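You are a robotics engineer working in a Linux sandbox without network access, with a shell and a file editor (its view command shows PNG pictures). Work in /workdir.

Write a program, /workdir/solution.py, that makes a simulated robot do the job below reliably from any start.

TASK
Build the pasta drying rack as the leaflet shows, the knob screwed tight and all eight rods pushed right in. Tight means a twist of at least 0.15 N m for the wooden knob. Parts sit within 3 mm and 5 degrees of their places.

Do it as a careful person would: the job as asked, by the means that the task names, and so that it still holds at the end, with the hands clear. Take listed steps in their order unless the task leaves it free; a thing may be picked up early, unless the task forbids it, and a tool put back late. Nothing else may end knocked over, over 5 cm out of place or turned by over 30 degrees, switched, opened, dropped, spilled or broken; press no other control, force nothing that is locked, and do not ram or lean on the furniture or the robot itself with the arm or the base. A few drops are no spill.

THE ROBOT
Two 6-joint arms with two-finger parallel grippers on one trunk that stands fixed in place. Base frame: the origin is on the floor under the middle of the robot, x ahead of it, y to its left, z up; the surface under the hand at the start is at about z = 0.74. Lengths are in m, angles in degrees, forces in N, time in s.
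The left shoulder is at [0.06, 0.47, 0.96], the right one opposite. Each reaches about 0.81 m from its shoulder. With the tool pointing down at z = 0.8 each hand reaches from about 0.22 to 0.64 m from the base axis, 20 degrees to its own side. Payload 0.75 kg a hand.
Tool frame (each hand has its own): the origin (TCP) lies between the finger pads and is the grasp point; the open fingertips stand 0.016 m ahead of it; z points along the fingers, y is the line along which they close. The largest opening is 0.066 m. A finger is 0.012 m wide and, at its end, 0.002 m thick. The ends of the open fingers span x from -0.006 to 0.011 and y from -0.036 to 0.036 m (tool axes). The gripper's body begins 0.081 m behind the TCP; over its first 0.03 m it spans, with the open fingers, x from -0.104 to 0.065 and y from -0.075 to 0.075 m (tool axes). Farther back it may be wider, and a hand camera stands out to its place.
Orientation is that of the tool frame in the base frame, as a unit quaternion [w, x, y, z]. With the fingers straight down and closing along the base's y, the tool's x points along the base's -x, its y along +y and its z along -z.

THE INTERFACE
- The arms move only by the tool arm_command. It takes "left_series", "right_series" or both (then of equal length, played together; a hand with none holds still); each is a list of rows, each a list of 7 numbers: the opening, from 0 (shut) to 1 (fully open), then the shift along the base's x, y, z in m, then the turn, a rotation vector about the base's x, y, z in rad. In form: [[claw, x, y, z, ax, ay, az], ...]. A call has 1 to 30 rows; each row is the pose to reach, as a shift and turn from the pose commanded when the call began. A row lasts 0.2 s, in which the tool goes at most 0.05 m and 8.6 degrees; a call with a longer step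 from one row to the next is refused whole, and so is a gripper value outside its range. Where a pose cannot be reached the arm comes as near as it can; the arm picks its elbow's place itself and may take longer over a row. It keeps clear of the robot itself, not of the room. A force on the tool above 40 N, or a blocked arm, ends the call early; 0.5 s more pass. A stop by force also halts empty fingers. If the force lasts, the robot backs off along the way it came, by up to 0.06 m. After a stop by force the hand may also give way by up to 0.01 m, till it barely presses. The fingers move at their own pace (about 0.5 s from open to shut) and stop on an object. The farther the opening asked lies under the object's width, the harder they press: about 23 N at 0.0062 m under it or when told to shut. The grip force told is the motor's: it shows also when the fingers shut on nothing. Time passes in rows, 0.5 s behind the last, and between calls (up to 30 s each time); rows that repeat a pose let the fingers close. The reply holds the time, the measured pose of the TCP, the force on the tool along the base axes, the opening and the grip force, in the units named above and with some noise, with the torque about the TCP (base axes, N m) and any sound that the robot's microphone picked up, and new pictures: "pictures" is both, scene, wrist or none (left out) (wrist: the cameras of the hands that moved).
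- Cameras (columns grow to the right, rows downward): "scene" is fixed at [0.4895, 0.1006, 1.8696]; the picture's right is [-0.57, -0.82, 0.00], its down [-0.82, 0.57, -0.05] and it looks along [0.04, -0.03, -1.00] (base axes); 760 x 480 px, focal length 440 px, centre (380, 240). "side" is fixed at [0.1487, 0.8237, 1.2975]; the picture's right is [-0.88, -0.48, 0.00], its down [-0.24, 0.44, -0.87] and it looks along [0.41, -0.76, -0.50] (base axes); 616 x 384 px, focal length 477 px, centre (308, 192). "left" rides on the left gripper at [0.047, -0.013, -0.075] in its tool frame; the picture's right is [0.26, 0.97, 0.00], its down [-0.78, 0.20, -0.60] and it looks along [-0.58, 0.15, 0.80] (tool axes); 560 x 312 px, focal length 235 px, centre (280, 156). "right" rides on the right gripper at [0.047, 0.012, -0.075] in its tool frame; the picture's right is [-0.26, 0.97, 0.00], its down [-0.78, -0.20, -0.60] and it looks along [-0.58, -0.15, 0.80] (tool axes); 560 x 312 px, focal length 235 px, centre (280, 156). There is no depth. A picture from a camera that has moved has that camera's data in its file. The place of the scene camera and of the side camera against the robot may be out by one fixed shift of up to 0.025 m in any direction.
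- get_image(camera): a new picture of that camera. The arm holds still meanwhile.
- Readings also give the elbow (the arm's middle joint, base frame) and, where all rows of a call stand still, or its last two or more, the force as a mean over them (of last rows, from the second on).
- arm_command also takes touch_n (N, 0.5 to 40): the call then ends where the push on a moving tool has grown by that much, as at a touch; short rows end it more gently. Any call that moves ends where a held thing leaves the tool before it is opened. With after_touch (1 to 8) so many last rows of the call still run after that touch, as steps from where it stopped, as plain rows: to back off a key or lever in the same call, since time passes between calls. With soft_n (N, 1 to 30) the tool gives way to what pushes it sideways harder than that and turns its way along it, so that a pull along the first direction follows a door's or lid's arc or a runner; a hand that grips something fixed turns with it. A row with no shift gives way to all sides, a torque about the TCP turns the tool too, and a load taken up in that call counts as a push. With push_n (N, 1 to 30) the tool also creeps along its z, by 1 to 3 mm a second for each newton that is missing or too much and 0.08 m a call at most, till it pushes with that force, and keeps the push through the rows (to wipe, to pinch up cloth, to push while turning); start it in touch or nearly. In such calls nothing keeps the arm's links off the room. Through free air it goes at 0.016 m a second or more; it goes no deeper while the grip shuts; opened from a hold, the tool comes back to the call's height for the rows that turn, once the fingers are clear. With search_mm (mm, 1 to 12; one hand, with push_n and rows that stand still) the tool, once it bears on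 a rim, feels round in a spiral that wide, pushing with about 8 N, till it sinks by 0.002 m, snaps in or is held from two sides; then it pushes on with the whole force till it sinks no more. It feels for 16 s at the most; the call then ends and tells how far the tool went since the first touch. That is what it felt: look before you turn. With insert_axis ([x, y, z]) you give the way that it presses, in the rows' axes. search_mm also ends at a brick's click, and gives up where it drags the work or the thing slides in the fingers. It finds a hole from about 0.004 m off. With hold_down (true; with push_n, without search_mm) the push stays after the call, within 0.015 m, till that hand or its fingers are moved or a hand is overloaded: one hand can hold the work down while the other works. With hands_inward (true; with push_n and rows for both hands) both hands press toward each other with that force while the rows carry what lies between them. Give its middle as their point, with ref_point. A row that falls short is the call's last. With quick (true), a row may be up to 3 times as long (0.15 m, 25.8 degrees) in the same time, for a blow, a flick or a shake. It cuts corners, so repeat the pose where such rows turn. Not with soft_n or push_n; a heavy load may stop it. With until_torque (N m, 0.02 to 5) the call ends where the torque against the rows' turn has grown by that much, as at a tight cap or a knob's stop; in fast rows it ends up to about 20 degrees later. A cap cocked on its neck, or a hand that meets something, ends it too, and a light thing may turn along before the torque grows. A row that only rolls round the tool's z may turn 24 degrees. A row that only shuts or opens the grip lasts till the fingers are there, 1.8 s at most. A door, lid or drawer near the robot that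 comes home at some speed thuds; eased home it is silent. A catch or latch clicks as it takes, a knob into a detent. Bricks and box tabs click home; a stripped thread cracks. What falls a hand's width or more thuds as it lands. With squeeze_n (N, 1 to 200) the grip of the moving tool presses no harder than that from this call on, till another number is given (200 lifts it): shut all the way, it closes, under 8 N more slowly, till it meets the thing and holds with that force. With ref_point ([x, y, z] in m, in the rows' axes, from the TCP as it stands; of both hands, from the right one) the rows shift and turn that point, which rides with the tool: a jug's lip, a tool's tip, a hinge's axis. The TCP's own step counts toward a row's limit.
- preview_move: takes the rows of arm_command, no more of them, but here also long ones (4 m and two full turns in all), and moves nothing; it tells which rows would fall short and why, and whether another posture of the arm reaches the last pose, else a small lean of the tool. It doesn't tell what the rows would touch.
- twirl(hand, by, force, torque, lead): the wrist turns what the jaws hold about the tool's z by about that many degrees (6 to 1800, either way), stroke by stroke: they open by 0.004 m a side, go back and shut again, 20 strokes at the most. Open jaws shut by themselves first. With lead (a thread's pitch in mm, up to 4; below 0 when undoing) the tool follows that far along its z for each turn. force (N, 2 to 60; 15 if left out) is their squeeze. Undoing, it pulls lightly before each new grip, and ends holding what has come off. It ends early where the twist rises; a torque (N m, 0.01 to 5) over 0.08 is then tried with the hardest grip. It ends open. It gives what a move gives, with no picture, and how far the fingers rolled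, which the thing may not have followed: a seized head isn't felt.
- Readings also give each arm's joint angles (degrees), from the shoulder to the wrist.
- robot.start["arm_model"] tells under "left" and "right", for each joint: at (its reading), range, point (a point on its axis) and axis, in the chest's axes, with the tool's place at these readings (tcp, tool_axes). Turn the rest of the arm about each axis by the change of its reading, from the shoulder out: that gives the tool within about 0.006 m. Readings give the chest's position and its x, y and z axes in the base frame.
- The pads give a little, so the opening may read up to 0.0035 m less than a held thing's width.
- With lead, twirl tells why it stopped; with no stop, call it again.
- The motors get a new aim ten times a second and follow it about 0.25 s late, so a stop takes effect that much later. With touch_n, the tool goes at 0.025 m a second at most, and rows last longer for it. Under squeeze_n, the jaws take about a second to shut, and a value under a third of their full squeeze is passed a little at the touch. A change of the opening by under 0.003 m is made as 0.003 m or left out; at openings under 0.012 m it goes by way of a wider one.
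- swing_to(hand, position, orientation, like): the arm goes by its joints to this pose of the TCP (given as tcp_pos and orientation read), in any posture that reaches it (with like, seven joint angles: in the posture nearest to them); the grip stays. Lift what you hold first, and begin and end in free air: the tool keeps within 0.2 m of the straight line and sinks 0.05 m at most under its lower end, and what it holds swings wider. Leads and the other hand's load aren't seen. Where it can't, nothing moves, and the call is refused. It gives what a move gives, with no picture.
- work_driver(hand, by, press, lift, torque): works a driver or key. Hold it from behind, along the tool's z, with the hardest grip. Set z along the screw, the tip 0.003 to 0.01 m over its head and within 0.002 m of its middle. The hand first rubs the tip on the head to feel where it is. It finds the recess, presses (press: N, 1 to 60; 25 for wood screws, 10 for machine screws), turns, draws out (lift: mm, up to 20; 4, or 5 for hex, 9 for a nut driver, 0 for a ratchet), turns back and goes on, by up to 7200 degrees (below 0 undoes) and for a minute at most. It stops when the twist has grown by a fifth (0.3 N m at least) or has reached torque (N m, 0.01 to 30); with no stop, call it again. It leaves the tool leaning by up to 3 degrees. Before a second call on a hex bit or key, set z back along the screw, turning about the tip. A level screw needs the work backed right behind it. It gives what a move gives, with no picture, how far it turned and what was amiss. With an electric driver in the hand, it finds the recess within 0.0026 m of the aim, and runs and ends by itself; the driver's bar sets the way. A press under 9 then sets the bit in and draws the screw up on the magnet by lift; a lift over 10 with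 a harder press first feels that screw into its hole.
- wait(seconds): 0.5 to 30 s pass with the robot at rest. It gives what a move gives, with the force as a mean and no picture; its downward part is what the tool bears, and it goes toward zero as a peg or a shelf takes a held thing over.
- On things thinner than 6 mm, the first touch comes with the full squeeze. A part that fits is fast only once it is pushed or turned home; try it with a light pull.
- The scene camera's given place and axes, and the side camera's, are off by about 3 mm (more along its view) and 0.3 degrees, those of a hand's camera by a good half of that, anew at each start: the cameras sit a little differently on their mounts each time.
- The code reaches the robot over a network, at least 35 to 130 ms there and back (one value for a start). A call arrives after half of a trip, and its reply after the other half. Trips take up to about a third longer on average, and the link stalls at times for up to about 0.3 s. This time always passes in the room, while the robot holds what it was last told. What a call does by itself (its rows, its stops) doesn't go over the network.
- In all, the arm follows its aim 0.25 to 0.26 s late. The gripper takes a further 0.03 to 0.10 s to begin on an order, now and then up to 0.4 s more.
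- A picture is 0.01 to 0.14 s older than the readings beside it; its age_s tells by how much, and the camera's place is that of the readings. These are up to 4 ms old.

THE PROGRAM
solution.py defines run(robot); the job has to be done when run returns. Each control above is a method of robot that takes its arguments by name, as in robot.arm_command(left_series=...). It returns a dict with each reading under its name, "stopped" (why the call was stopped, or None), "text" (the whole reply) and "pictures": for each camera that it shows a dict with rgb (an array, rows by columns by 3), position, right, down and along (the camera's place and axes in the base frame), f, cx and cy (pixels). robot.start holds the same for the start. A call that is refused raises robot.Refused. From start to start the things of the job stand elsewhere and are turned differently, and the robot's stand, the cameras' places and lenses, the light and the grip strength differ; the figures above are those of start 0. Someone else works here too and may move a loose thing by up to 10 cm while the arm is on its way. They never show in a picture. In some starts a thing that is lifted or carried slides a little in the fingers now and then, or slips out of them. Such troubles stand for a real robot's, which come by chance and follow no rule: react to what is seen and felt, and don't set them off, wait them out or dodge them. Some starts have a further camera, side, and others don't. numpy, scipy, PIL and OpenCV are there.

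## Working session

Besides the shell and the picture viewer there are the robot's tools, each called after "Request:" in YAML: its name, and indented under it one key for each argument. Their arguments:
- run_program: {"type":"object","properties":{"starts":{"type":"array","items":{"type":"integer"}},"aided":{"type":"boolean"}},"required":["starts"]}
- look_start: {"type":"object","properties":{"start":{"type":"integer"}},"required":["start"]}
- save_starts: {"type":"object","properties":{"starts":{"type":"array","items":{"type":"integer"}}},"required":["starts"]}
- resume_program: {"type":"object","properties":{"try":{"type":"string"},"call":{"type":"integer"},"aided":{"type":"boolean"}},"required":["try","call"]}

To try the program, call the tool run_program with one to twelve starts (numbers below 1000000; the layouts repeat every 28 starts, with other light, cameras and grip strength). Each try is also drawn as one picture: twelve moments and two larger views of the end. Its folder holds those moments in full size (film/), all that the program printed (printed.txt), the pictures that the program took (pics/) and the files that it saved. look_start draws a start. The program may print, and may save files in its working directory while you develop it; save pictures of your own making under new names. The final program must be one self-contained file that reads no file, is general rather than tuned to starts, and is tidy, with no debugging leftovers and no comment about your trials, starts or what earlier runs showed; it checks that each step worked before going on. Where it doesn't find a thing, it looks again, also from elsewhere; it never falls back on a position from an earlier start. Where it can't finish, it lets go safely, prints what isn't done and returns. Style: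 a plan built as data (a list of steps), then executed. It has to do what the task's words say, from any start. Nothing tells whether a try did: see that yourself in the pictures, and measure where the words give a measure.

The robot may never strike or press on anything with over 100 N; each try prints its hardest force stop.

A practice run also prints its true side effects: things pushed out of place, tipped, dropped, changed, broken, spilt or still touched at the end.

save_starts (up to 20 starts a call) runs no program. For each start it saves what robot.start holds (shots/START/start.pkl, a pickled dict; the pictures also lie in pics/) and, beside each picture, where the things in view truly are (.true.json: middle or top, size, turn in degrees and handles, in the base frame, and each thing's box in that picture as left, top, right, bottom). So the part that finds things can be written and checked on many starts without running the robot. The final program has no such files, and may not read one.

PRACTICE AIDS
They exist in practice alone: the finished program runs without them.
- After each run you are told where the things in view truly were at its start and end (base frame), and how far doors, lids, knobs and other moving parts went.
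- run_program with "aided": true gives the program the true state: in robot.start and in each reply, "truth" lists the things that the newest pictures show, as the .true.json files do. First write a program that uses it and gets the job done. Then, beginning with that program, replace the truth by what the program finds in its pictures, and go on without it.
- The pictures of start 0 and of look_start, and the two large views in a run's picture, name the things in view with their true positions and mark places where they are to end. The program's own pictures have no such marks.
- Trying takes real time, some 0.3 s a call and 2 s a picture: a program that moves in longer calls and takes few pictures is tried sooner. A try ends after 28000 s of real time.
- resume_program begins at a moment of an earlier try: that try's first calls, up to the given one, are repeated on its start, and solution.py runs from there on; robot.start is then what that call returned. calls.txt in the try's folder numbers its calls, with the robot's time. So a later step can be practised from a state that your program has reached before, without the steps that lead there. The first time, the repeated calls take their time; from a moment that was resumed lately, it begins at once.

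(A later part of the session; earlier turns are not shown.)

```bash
            world.park(world.other(arm))
        beside = [rod for rod in world.all("rod") if thing.kind == "rod" and rod is not thing and not rod.missing
                  and rod.carrier is thing.carrier and norm(rod.pose.p - thing.pose.p) < 0.15]
        for back in (STAND_OFF, 0.028, 0):
            rated = world.space(arm, [thing]).rate(pick_tools(thing, grasp), -0.003)
            if not rated:
                raise Trouble(f"the fingers have no room at the {thing.name}")
            if back == STAND_OFF:
                world.travel(arm, rated[1][0])
            else:
                arm.settle(backed(thing.pose @ grasp, back), 0.003 if back else 0.0013, tries=2 if back else 3)
            if not world.see([world.look(arm.name)], [thing], beside, (1.5, 4) if back else (0.7,)) and back == STAND_OFF:
                thing.missing = thing.carrier is None
                raise Trouble(f"the {thing.name} is not where it was")
        if abs(arm.pose.local((thing.pose @ grasp).p)[1]) > 0.0018:
            arm.settle(thing.pose @ grasp, 0.0013, tries=2)
        arm.set_opening(0)
        note("closed", thing.name, round(arm.opening * 1e3, 1), arm.read("gripper_force"), arm.pose.local((thing.pose @ grasp).p) * 1e3, truth_of(world, thing.name))
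        if not self.holds(arm, thing):
            arm.set_opening(open_for(thing))
            raise Trouble(f"the fingers did not close on the {thing.name}")
        thing.hand_over(arm)
        thing.place = thing.place.shifted(-thing.place(thing.place.local((0, 0, GRIP_DEPTH)) * UP)[1] * EY)

    def pick(self, arm, thing, grasp):
        self.take(arm, thing, grasp)
        arm.glide(arm.target.shifted(0.05 * UP), 0.006)
        self.world.see([self.world.look(arm.name)], [thing])

    def let_go(self, arm, thing, carrier=None, seat=None):
        arm.set_opening(open_for(thing))
        thing.hand_over(carrier, seat)
        arm.glide(backed(arm.target, 0.042), 0.008)

    def put_down(self, arm, thing, near, shunned=(), suits=lambda place: True):
        """Sets the held thing on a free place of the table."""
        world, grasp, table = self.world, thing.place.inv(), Thing("foot", Pose())
        space = world.space(arm, [thing], open_for(thing), other_at=[])
        for place in self.planner.free_places(thing, near, shunned)[:150]:
            seats = [Pose(place.p, rz(angle * DEG) @ place.R) for angle in range(0, 360, 45) if thing.kind not in ("post", "rod") or angle == 0]
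            joint = Joint(table, [seat @ flip for seat in seats for flip in symmetries(thing.kind)], place.p, -UP, 0.01)
            seated = self.planner.seat(space, joint, grasp, 6, 0.0005)
            if seated and suits(seated[1]):
                world.travel(arm, seated[2][0])
                arm.glide(joint.tool(seated[1], grasp, 0.002), 0.005)
                arm.press(arm.target, -3 * UP)
                self.let_go(arm, thing)
                thing.place, thing.tumbled = seated[1], thing.kind in ("post", "rod")
                return
        raise Trouble(f"there is no place to put the {thing.name} down")

    def shift(self, thing, near, shunned=(), suits=lambda place: True):
        """Moves a loose thing to another place on the table."""
        choice = self.planner.grasp(thing, None, self.world.arms.values())
        if not choice:
            raise Trouble(f"the {thing.name} is out of reach")
        self.pick(choice[1], thing, choice[2])
        self.put_down(choice[1], thing, near, shunned, suits)

    def watch(self, arm, thing, joint, wides=(1.0, 4.0), both=True):
        """Updates the thing and its joint from the hands' cameras; tells whether both were seen."""
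        world = self.world
        views = [world.look(each.name) for each in (arm, world.other(arm))[:2 if both else 1]]
        return world.see(views, [thing, joint.witnesses[0]], joint.witnesses[1:], wides)

    def post_watcher(self, arm, joint, shown, other_at):
        """Sends the other hand to where its camera sees the joint while the arm takes these postures."""
        world, watcher = self.world, self.world.other(arm)
        watcher.set_opening(FULL_OPENING)
        q = self.planner.vantage(watcher, joint, shown + [(joint.witnesses[0].shape, joint.witnesses[0].pose)], other_at + [arm.aim])
        world.park(watcher) if q is None else world.travel(watcher, q)

    def present(self, arm, thing, joint):
        """Brings the held thing near its joint, and the other hand to watch; gives its seat."""
        world, grasp = self.world, thing.place.inv()
        seated = self.planner.seat(world.space(arm, [thing], open_for(thing), other_at=[]), joint, grasp, least=-0.003)
        if not seated:
            self.put_down(arm, thing, thing.pose.p)
            raise Trouble(f"the {thing.name} has to be held in another way")
        _, seat, chain = seated
        near = joint.tool(seat, grasp, joint.depth + 0.004)
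        self.post_watcher(arm, joint, [(thing.shape, near @ thing.place)], [arm.solve(near, chain[0]), *chain])
        world.travel(arm, chain[0])
        return seat

    def align(self, arm, thing, joint, seat):
        """Brings the held thing's tip to just before the mouth."""
        for look in range(4):
            if not self.watch(arm, thing, joint, (1, 4, 9)):
                raise Trouble(f"the {thing.name} and its place are not both to be seen")
            short, aside, slant = joint.misfit(thing, seat)
            note("misfit", round((short - joint.depth) * 1e3, 1), round(aside * 1e3, 1), round(slant / DEG, 1))
            if short < joint.depth + 0.008 and aside < ALIGNED * (1 + look / 4) and slant < 1.2 * DEG:
                return
            gap = 0.004 if aside < 0.008 and slant < 4 * DEG else 0.02
            arm.settle(joint.tool(seat, thing.place.inv(), joint.depth + gap), 0.0006, joint.inward, thing.place(joint.tip(seat)))

    def enter(self, arm, thing, joint, seat):
        """Feeds the thing a little way in, feeling round if it bears on the rim; tells whether it went in."""
        reach, inward = min(joint.depth, 0.011 if joint.level else 0.008), joint.inward
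        aim, mouth = joint.tool(seat, thing.place.inv(), joint.depth - reach), joint.carrier.pose(joint.mouth)
        arm.press(aim, pace=0.002)
        for step in range(1, 3 if joint.level else 7):
            seen = not joint.level or self.watch(arm, thing, joint, (2.0, 4.0))
            short, aside, slant = joint.misfit(thing, seat)
            note("enter", step, seen, round((short - joint.depth) * 1e3, 1), round(aside * 1e3, 1), round(slant / DEG, 1), truth_of(self.world, thing.name))
            if seen and short < joint.depth - min(0.004, 0.5 * reach) and aside < 0.004:
                return True
            side = 0.001 * (step > 1) * turn(inward * step * 2.4) @ unit(np.cross(inward, (0.3, 0.2, 0.1)))
            twist = turn(inward * (2, -2, 0)[step % 3] * DEG)
            arm.press(Pose(mouth + twist @ (aim.p - mouth) + side, twist @ aim.R), (1 if joint.level else 3) * inward, 0.002)
        return False

    def push_home(self, arm, thing, joint, seat):
        """Pushes the entered thing to the end of its way."""
        if joint.level:
            for extra in (0.003, 0.003, 0.004):
                short = joint.misfit(thing, seat)[0]
                arm.press(arm.target.shifted((np.clip(short, 0, joint.depth) + extra) * joint.inward), pace=0.002)
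                self.watch(arm, thing, joint, (2.0, 4.0))
                note("pushed", np.array(joint.misfit(thing, seat)) * (1e3, 1e3, 1 / DEG), truth_of(self.world, thing.name), truth_of(self.world, "post"))
                if joint.misfit(thing, seat)[0] < 0.001 or short - joint.misfit(thing, seat)[0] < 0.0005:
                    return
        else:
            home = joint.tool(seat, thing.place.inv())
            arm.press(home)
            for force, twist in ((5, 0), (9, 1.5), (13, -1.5)):
                arm.press(Pose(R=rz(twist * DEG)).shifted(thing.pose.p) @ home.shifted(-thing.pose.p), force * joint.inward)
                note("pushed", force, np.array(joint.misfit(thing, seat)) * (1e3, 1e3, 1 / DEG), truth_of(self.world, thing.name))
                if joint.misfit(thing, seat)[0] < SEATED or thing.kind == "knob":
                    break
            arm.press(arm.pose)

    def insert(self, arm, thing, joint):
        seat = self.present(arm, thing, joint)
        for _ in range(4):
            self.align(arm, thing, joint, seat)
            try:
                if self.enter(arm, thing, joint, seat):
                    self.push_home(arm, thing, joint, seat)
                    break
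            except Trouble:
                if not self.holds(arm, thing):
                    break
            arm.press(arm.target.shifted((joint.misfit(thing, seat)[0] - joint.depth - 0.018) * joint.inward))
        else:
            raise Trouble(f"the {thing.name} does not go in")
        self.let_go(arm, thing, joint.carrier, seat)
        thing.place = seat

    def shortfall(self, thing, joint, arm=None):
        """How far the joined thing is short of its seat, seen from where the hands are or from elsewhere; or None."""
        world = self.world
        for watcher in ([None] if arm else []) + sorted(world.arms.values(), key=lambda each: norm(each.chain.shoulder - thing.pose.p)):
            if watcher:
                arm = world.other(watcher)
                world.park(arm)
                self.post_watcher(arm, joint, [(thing.shape, thing.pose)], [arm.aim])
            if self.watch(watcher or arm, thing, joint, (2.0, 6.0), both=not watcher):
                note("shortfall", thing.name, np.array(joint.misfit(thing, thing.seat)) * (1e3, 1e3, 1 / DEG), truth_of(world, thing.name))
                return joint.misfit(thing, thing.seat)[0]
        return None

    def reseat(self, thing, joint):
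        """Takes hold of a joined thing again and pushes it home."""
        choice = self.planner.grasp(thing, None, self.world.arms.values())
        if not choice:
            raise Trouble(f"the {thing.name} cannot be reached to push it home")
        (_, arm, grasp), seat = choice, thing.seat
        chain = self.world.space(arm, [thing], open_for(thing), other_at=[]).rate(pick_tools(thing, grasp))[1]
        self.post_watcher(arm, joint, [(thing.shape, thing.pose)], chain[::-1])
        self.take(arm, thing, grasp)
        try:
            self.push_home(arm, thing, joint, seat)
        finally:
            self.let_go(arm, thing, joint.carrier, seat)
        return arm

    def confirm(self, thing, joint, arm=None):
        """Makes sure that the joined thing is there and home."""
        for _ in range(3):
            short = self.shortfall(thing, joint, arm)
            if short is None:
                thing.hand_over(None)
                thing.missing = True
                raise Trouble(f"the {thing.name} is not in its place")
            if short < (0.004 if thing.kind == "knob" else SEATED):
                return
            arm = self.reseat(thing, joint)
        raise Trouble(f"the {thing.name} does not go right home")

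    def fetch(self, things, joint, arms):
        """Picks up one of the things in a grasp that suits the joint, after moving it to a better place if need be."""
        planner = self.planner
        for thing, tried in itertools.product(things, (arms, self.world.arms.values())):
            choice = planner.grasp(thing, joint, tried)
            if choice:
                note("fetch", thing.name, round(choice[0], 1), choice[1].name, choice[2].p * 1e3, round(180 - (thing.pose @ choice[2]).lean / DEG))
                self.pick(choice[1], thing, choice[2])
                return thing
        thing = things[planner.random.integers(min(len(things), 2))]

        def suits(place):
            moved = Thing(thing.name, place)
            return planner.grasp(moved, joint, arms) is not None

        self.shift(thing, joint.carrier.pose.p * (1, 0.5, 0) + (0.12, 0, TABLE), suits=suits)
        return self.fetch([thing], joint, arms)

    def join(self, things, joint, arms):
        """Puts one of the things into the joint, going on from wherever an earlier attempt got to."""
        thing = next((thing for thing in things if thing.carrier is not None), None) or self.fetch(things, joint, arms)
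        arm = thing.arm
        if arm:
            checkpoint(self.world, thing.name + " picked")
            self.insert(arm, thing, joint)
        self.confirm(thing, joint, arm)
E
cat > src/70_rack.py <<'E'


# ---------------------------------------------------------------- the steps of the job

KNOB_REACH = 0.492
KNOB_LOOSE, KNOB_TIGHT = 0.246, 0.239
LEVELS = {"pale hub": POST_SHOULDER, "spacer": POST_SHOULDER + HUB_HEIGHT, "dark hub": POST_SHOULDER + HUB_HEIGHT + SPACER_HEIGHT}
TWIST_SOUGHT, TWIST_ENOUGH = 0.28, 0.21
SMALL_PARTS = ("pale hub", "dark hub", "spacer", "knob")


def symmetries(kind):
    """The poses, in its own axes, in which a part takes up the same room."""
    turns = [Pose(R=rz(angle * DEG)) for angle in range(0, 360, 30 if kind in ("rod", "knob") else 90)]
    if kind in ("post", "knob"):
        return turns
    flip = Pose((0, 0, 2 * GRIP_POINTS[kind][0] * (kind != "rod")), rx(np.pi))
    return turns + [each @ flip for each in turns]


def level_distance(a, b):
    return norm((a - b)[:2])


class Rack:
    """What it takes to build the rack."""

    def __init__(self, world):
        self.world, self.hands, self.lookout = world, Hands(world), Lookout(world)

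    def survey(self):
        self.lookout.survey()

    def socket_tool(self, arm, point):
        """The steepest pose with the fingertips in the foot's socket when the foot is at the point; or None."""
        for tilt in range(0, 56, 2):
            R = tool_axes(heading(point - arm.chain.shoulder), tilt * DEG)
            tool = Pose(point + FOOT_HEIGHT * UP - 0.011 * R[:, 2], R)
            if any(abs(q[3]) < 1 and q[2] > 42 * DEG for q in arm.postures(tool)):
                return tool
        return None

    def drags(self):
        """Ways (cost, points, small parts in the way, boxes swept) for the foot to come within the knob's reach."""
        world, foot = self.world, self.world.things["foot"]
        others = [thing for thing in world.things.values() if thing is not foot]
        boxes = [(thing, at, half) for thing in others for at, half in placed(thing.pose, thing.shape.bulk)]
        owners, boxes = np.array([box[0].name for box in boxes]), stacked([box[1:] for box in boxes])
        small, overhang = np.isin(owners, SMALL_PARTS), FOOT_HALF * np.abs(foot.pose.R[0, :2]).sum()
        for arm, radius, angle in itertools.product(world.arms.values(), (0.475, 0.45), range(36, 70, 3)):
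            goal = arm.chain.shoulder * (1, 1, 0) + radius * rz(-np.sign(arm.chain.shoulder[1]) * angle * DEG)[:, 0] + TABLE * UP
            if goal[0] - overhang < 0.215:
                continue
            cost = ((level_distance(goal, world.other(arm).chain.shoulder) - 0.58) / 0.05) ** 2
            cost += sum((max(0, 0.3 - level_distance(goal, thing.pose.p)) / 0.06) ** 2 for thing in others if thing.kind in ("rest", "holder"))
            crowding = {thing.name for thing in others if thing.name in SMALL_PARTS and level_distance(goal, thing.pose.p) < 0.15}
            aside = np.cross(UP, unit(goal - foot.pose.p))
            for bend, share in [(0, 0.5), *itertools.product((-0.1, -0.05, 0.05, 0.1), (0.15, 0.5, 0.85))]:
                corners = [foot.pose.p, foot.pose.p + share * (goal - foot.pose.p) + bend * aside, goal]
                points = np.vstack([np.linspace(a, b, 9)[1:] for a, b in zip(corners, corners[1:])])
                swept = [box for point in points for box in placed(Pose(point, foot.pose.R), foot.shape.bulk)]
                gaps = gaps_between(boxes, stacked(swept))
                now = gaps_between(boxes, stacked(placed(foot.pose, foot.shape.bulk)))
                close = gaps < np.minimum(0.022, now - 0.003)
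                if not (close & ~small).any():
                    blockers = sorted(crowding | set(owners[close]))
                    yield cost + 5 * len(blockers) + 15 * abs(bend) + 3 * norm(goal - foot.pose.p), [corners[0], *points[3::4]], blockers, swept

    def choose_drag(self):
        world, foot = self.world, self.world.things["foot"]
        for _, points, blockers, swept in sorted(self.drags(), key=lambda drag: drag[0] + self.hands.planner.chance()):
            for arm in sorted(world.arms.values(), key=lambda arm: max(norm(point - arm.chain.shoulder) for point in points)):
                tools = [self.socket_tool(arm, point) for point in points]
                space = world.space(arm, [foot, *map(world.things.get, blockers)], 0.0, other_at=[])
                rated = all(tools) and space.rate([backed(tools[0], 0.07), *tools, backed(tools[-1], 0.07)], 0.004)
                if rated:
                    return arm, points, rated[1], blockers, swept
        raise Trouble("the foot has no way to come within reach")

    def bring_foot(self):
        """Slides the foot to where a hand can turn the knob from straight above."""
        world, foot = self.world, self.world.things["foot"]
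        for _ in range(8):
            self.lookout.review()
            if level_distance(foot.pose.p, world.nearest_arm(foot.pose.p).chain.shoulder) < KNOB_REACH:
                return
            arm, points, chain, blockers, swept = self.choose_drag()
            note("drag", arm.name, np.array(points)[:, :2].round(3).tolist(), blockers)
            if blockers:
                thing = world.things[blockers[0]]
                self.hands.shift(thing, thing.pose.p, [(at, half + 0.02) for at, half in swept])
                world.park(world.nearest_arm(thing.pose.p))
            else:
                self.drag(arm, points, chain[0])
        raise Trouble("the foot does not come within reach")

    def drag(self, arm, points, first):
        world, foot = self.world, self.world.things["foot"]
        world.park(world.other(arm))
        arm.set_opening(FULL_OPENING)
        world.travel(arm, first)
        if not world.see([world.look(arm.name)], [foot], wides=(2, 5)) or level_distance(foot.pose.p, points[0]) > 0.015:
            foot.missing = True
            raise Trouble("the foot is not where it was")
        arm.set_opening(0)
        tool = self.socket_tool(arm, foot.pose.p) or self.socket_tool(arm, points[0])
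        arm.settle(backed(tool, 0.021), 0.001)
        arm.press(tool)
        try:
            arm.press(tool, -10 * UP)
            for before, point in zip(points, points[1:]):
                arm.press(self.socket_tool(arm, point), 13 * unit(point - before) - 10 * UP, 0.005)
                note("dragged", point, arm.pose.p - arm.target.p, truth_of(world, "foot"))
        finally:
            foot.place = Pose(arm.pose((0, 0, 0.011)) * (1, 1, 0) + foot.pose.p[2] * UP, foot.pose.R)
            arm.press(arm.pose)
            arm.glide(backed(arm.pose, 0.08))
            arm.set_opening(FULL_OPENING)
        foot.missing = not world.see([world.look(arm.name)], [foot], wides=(5, 15))
        world.park(arm)

    def joint(self, name):
        """Where the named part goes."""
        things = self.world.things
        post, stack = things["post"], [things[part] for part in reversed(LEVELS) if things[part].seat is not None]
        if name == "post":
            seats = [Pose((0, 0, FOOT_HEIGHT)) @ each for each in symmetries(name)]
            return Joint(things["foot"], seats, (0, 0, FOOT_HEIGHT), -UP, TENON_LENGTH)
        if name == "knob":
            seats = [Pose((0, 0, KNOB_LOOSE)) @ each for each in symmetries(name)]
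            return Joint(post, seats, (0, 0, STUD_TOP), -UP, STUD_TOP - KNOB_LOOSE, 10 * DEG, stack)
        seats = [Pose((0, 0, LEVELS[name]), rz(45 * DEG * (name == "dark hub"))) @ each for each in symmetries(name)]
        return Joint(post, seats, (0, 0, NECK_TOP), -UP, NECK_TOP - LEVELS[name], 40 * DEG,
                     [post] + [thing for thing in stack if thing.name != name])

    def fit_part(self, name):
        if self.world.things[name].carrier is None:
            self.lookout.review()
        self.hands.join([self.world.things[name]], self.joint(name), self.world.arms.values())

    def twist(self, arm):
        return abs(arm.read("moment")[2])

    def stroke(self, arm, end, snug):
        """Turns the held knob towards the wrist's end angle; gives the twists felt in small steps once it is snug."""
        twists, way = [], np.sign(end - arm.aim[5])
        while (end - arm.aim[5]) * way > 5 * DEG:
            if snug:
                arm.roll(arm.aim[5] + way * 4 * DEG, 4 * DEG)
                twists.append(self.twist(arm))
                if max(twists) > TWIST_SOUGHT or len(twists) > 7 and min(twists[-6:]) > 0.14:
                    break
                snug = len(twists) < 6 or max(twists[-6:]) > 0.14
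            else:
                stopped = arm.roll(arm.aim[5] + way * min(50 * DEG, (end - arm.aim[5]) * way), 8 * DEG, until_torque=0.1)
                snug = stopped or self.twist(arm) > 0.15
                note("turn", round(arm.aim[5] / DEG), stopped, self.twist(arm))
        return twists

    def tighten_knob(self):
        world, knob, joint = self.world, self.world.things["knob"], self.joint("knob")
        if knob.carrier is not joint.carrier:
            self.fit_part("knob")
        arm = world.nearest_arm(knob.pose.p)
        begin, end = arm.zero[5] + np.array([-150, 150]) * DEG * arm.chain.sense

        def grip(height=0.0):
            """The wrist wound back, with the fingers round the knob's rim."""
            point = joint.carrier.pose((0, 0, knob.place.p[2] + 0.029 + height))
            q = arm.solve(Pose(point, tool_axes(heading(point - arm.chain.shoulder), 0)), np.array([0, 0, 0, 0, 1.5, 0]))
            return np.r_[q[:5], begin]

        arm.set_opening(0.048)
        self.hands.post_watcher(arm, joint, [(knob.shape, knob.pose)], [grip(), grip(0.03), np.r_[grip()[:5], 0], np.r_[grip()[:5], np.pi / 2]])
        world.travel(arm, grip(0.03))
        twists = []
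        for stroke in range(16):
            if not self.hands.watch(arm, knob, joint, (1, 3)) and stroke == 0:
                raise Trouble("the knob is not to be seen on the post")
            arm.settle(arm.tool(grip()), 0.0012, tries=3)
            arm.set_opening(0)
            try:
                if not self.hands.holds(arm, knob):
                    raise Trouble("the fingers did not close on the knob")
                arm.press(arm.target, -2.5 * UP * (knob.place.p[2] > KNOB_LOOSE - 0.002))
                twists = self.stroke(arm, end, bool(twists) and twists[-1] > 0.14)
            finally:
                arm.set_opening(0.048)
            note("stroke", stroke, round(knob.place.p[2] * 1e3, 1), twists, truth_of(world, "knob"), truth_of(world, "foot"))
            knob.seat = Pose((0, 0, max(KNOB_TIGHT, knob.seat.p[2] - 0.0008)), knob.seat.R)
            arm.glide(arm.target.shifted(0.02 * UP))
            if max(twists, default=0) > TWIST_SOUGHT or len(twists) > 7 and np.median(twists[-4:]) > TWIST_ENOUGH:
                self.hands.watch(arm, knob, joint, (1, 3))
                note("tight", knob.place.p * 1e3)
                if knob.place.p[2] > KNOB_TIGHT + 0.0028:
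                    raise Trouble("the knob has seized before it is down")
                return
            arm.roll(begin, 20 * DEG)
        raise Trouble("the knob does not come tight")

    def rod_joint(self, hub, hole):
        mouth = rod_hole(hole)
        seats = [mouth @ Pose((0, 0, ROD_LENGTH / 2 - ROD_DEPTH)) @ each for each in symmetries("rod")]
        witnesses = [hub] + [self.world.things[name] for name in LEVELS if name != hub.name]
        return Joint(hub, seats, mouth.p, -mouth.R[:, 2], ROD_DEPTH, None, witnesses)

    def rod_in(self, hub, hole):
        return next((rod for rod in self.world.all("rod") if rod.carrier is hub
                     and unit(rod.seat.p[:2]) @ rod_hole(hole).R[:2, 2] > 0.9), None)

    def fit_rod(self, name, number):
        """Fills one hole of the hub; the two holes to the left are the left hand's, the others the right's."""
        world, hub = self.world, self.world.things[name]
        if hub.order is None:
            hub.order = sorted(range(4), key=lambda hole: -(hub.pose @ rod_hole(hole)).p[1])
        rank = (0, 3, 1, 2)[number]
        hole, arm = hub.order[rank], world.arms[HANDS[rank // 2]]
        spare = [rod for rod in world.all("rod") if rod.seat is None and not rod.missing]
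        spare.sort(key=lambda rod: (world.nearest_arm(rod.pose.p) is not arm, norm(rod.pose.p - hub.pose.p)))
        rod = self.rod_in(hub, hole)
        self.hands.join([rod] if rod else spare, self.rod_joint(hub, hole), [arm])

    def inspect(self):
        """Looks at the whole rack from above, and pushes home any rod that has worked loose."""
        world = self.world
        parts = [thing for thing in world.things.values() if thing.seat is not None]
        for _ in range(3):
            views = []
            for arm in world.arms.values():
                world.park(world.other(arm))
                shots = [world.sight(arm, world.things["dark hub"].pose.p, 0, tilt, 0, 0.17) for tilt in (20, 45)]
                views += [world.view(shot) for shot in shots if shot]
            fit = world.locate(views, parts, 2.0)
            doubted = []
            for thing, place in fit.places.items():
                thing.place = place
            for name, hole in itertools.product(("pale hub", "dark hub"), range(4)):
                rod, joint = self.rod_in(world.things[name], hole), self.rod_joint(world.things[name], hole)
                note("inspect", rod.name, round(fit.match.get(rod.name, 0), 2), np.array(joint.misfit(rod, rod.seat)) * (1e3, 1e3, 1 / DEG))
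                if fit.match.get(rod.name, 0) < 0.5 or joint.misfit(rod, rod.seat)[0] > SEATED:
                    doubted.append((rod, joint))
            for rod, joint in doubted:
                self.hands.confirm(rod, joint)
            if not doubted:
                break

    def recover(self):
        """After a mishap: frees the hands from whatever they are at, and finds what was dropped or moved."""
        world = self.world
        for arm in world.arms.values():
            arm.rest()
            for thing in world.held(arm):
                if not self.hands.holds(arm, thing):
                    thing.hand_over(None)
                    thing.missing = True
            if not world.held(arm):
                arm.set_opening(max(arm.opening, 0.03))
            space = world.space(arm)
            for step in (-0.05 * arm.target.R[:, 2], 0.05 * UP) if space.gap(arm.aim) < 0.01 else ():
                q = arm.chain.nearest(arm.target.shifted(step - arm.shift), arm.aim)
                if q is not None and space.gap(q) > space.gap(arm.aim) and np.abs(q - arm.aim).max() < 0.6:
                    arm.glide(arm.tool(q), 0.006)
                    break
        for arm in world.arms.values():
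            world.park(arm)
        self.lookout.review()

    def withdraw(self):
        """Puts down whatever is still held, and takes the hands clear."""
        for arm in self.world.arms.values():
            with contextlib.suppress(Trouble):
                for thing in self.world.held(arm):
                    self.hands.put_down(arm, thing, thing.pose.p)
            with contextlib.suppress(Trouble):
                self.world.park(arm)


# ---------------------------------------------------------------- the plan

PLAN = [
    ("find the parts", Rack.survey),
    ("bring the foot within reach", Rack.bring_foot),
    ("stand the post in the foot", Rack.fit_part, "post"),
    ("slide the pale hub onto the post", Rack.fit_part, "pale hub"),
    ("slide the spacer onto the post", Rack.fit_part, "spacer"),
    ("slide the dark hub onto the post", Rack.fit_part, "dark hub"),
    ("set the knob on the post", Rack.fit_part, "knob"),
    ("screw the knob tight", Rack.tighten_knob),
    *[(f"push rod {number + 1} into the {hub}", Rack.fit_rod, hub, number)
      for hub in ("pale hub", "dark hub") for number in range(4)],
    ("check the rods", Rack.inspect),
]
ATTEMPTS = 7


def carry_out(rack, action, *arguments):
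    """Does one step, with new attempts after mishaps; gives the last trouble if none of them worked."""
    trouble = None
    for attempt in range(ATTEMPTS):
        rack.hands.planner.whim = min(attempt, 3.0)
        try:
            if trouble and action is not Rack.survey:
                rack.recover()
            action(rack, *arguments)
            return None
        except Trouble as error:
            note("TROUBLE", error)
            trouble = error
    return trouble


def build(rack, plan):
    for index, (title, *step) in enumerate(plan):
        note("STEP", title, rack.world.link.reading["time_s"], round(time.process_time()))
        trouble = carry_out(rack, *step)
        if trouble:
            print(f"Stopped: {trouble}. Not done: " + "; ".join(title for title, *_ in plan[index:]) + ".")
            break
        checkpoint(rack.world, title)
    else:
        print("The rack is built.")
    rack.withdraw()
E
cat > src/90_run.py <<'E'


def run(robot):
    build(Rack(World(Link(robot))), PLAN)
E
python3 - <<'E'
p='src/00_base.py'; s=open(p).read(); s=s.replace('import copy\n','import contextlib\nimport copy\n'); open(p,'w').write(s)
p='src/40_world.py'; s=open(p).read(); s=s.replace('''        self.missing = self.tumbled = False
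''','''        self.missing, self.tumbled, self.order = False, False, None
'''); open(p,'w').write(s)
p='src/60_hands.py'; s=open(p).read(); s=s.replace("self.carrier.pose(self.mouth) - self.depth * self.inward * -1","self.carrier.pose(self.mouth + self.depth * self.way)"); open(p,'w').write(s)
p='devlog.py'; s=open(p).read()
s=s.replace("def save_log():","""SERVO = []
def servo_log(arm, path, way, turned, free):
    SERVO.append((len(LOG) - 1, arm.name, free, np.array(path[-3:]), len(path), way, turned, arm.q, arm.force.copy(), arm.trim[1].copy(), arm.trim[-1].copy(), arm.zero.copy()))
def save_log():
    pickle.dump(SERVO, open('servo.pkl', 'wb'))""")
s=s.replace("cv2.IMWRITE_WEBP_QUALITY, 97","cv2.IMWRITE_WEBP_QUALITY, 93").replace("cv2.IMWRITE_JPEG_QUALITY, 80","cv2.IMWRITE_JPEG_QUALITY, 60")
s=s.replace("""    return t and (t['centre'], t['yaw'], t['tilt'], t['foot_top_z'])""","""    return t and (t['centre'], t['yaw'], t['tilt'])""")
s=s.replace("""    note('CHECKPOINT', tag, len(LOG) - 1 + CALL0[0])""","""    note('CHECKPOINT', tag, len(LOG) - 1 + CALL0[0]); open('notes.txt', 'w').write("\\n".join(_TXT) + "\\n")""")
open(p,'w').write(s)
s=open('mk.py').read().replace("open('/workdir/dev/common.py').read()+",""); open('mk.py','w').write(s)
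s=open('load.py').read().replace("sorted(glob.glob('/workdir/dev/src/*.py'))","sorted(glob.glob('/workdir/dev/src/[0-8]*.py'))"); open('load.py','w').write(s)
E
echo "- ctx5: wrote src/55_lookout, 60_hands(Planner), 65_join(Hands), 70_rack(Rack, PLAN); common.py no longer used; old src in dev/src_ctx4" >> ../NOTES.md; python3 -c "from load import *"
```

```text
(no output)
```

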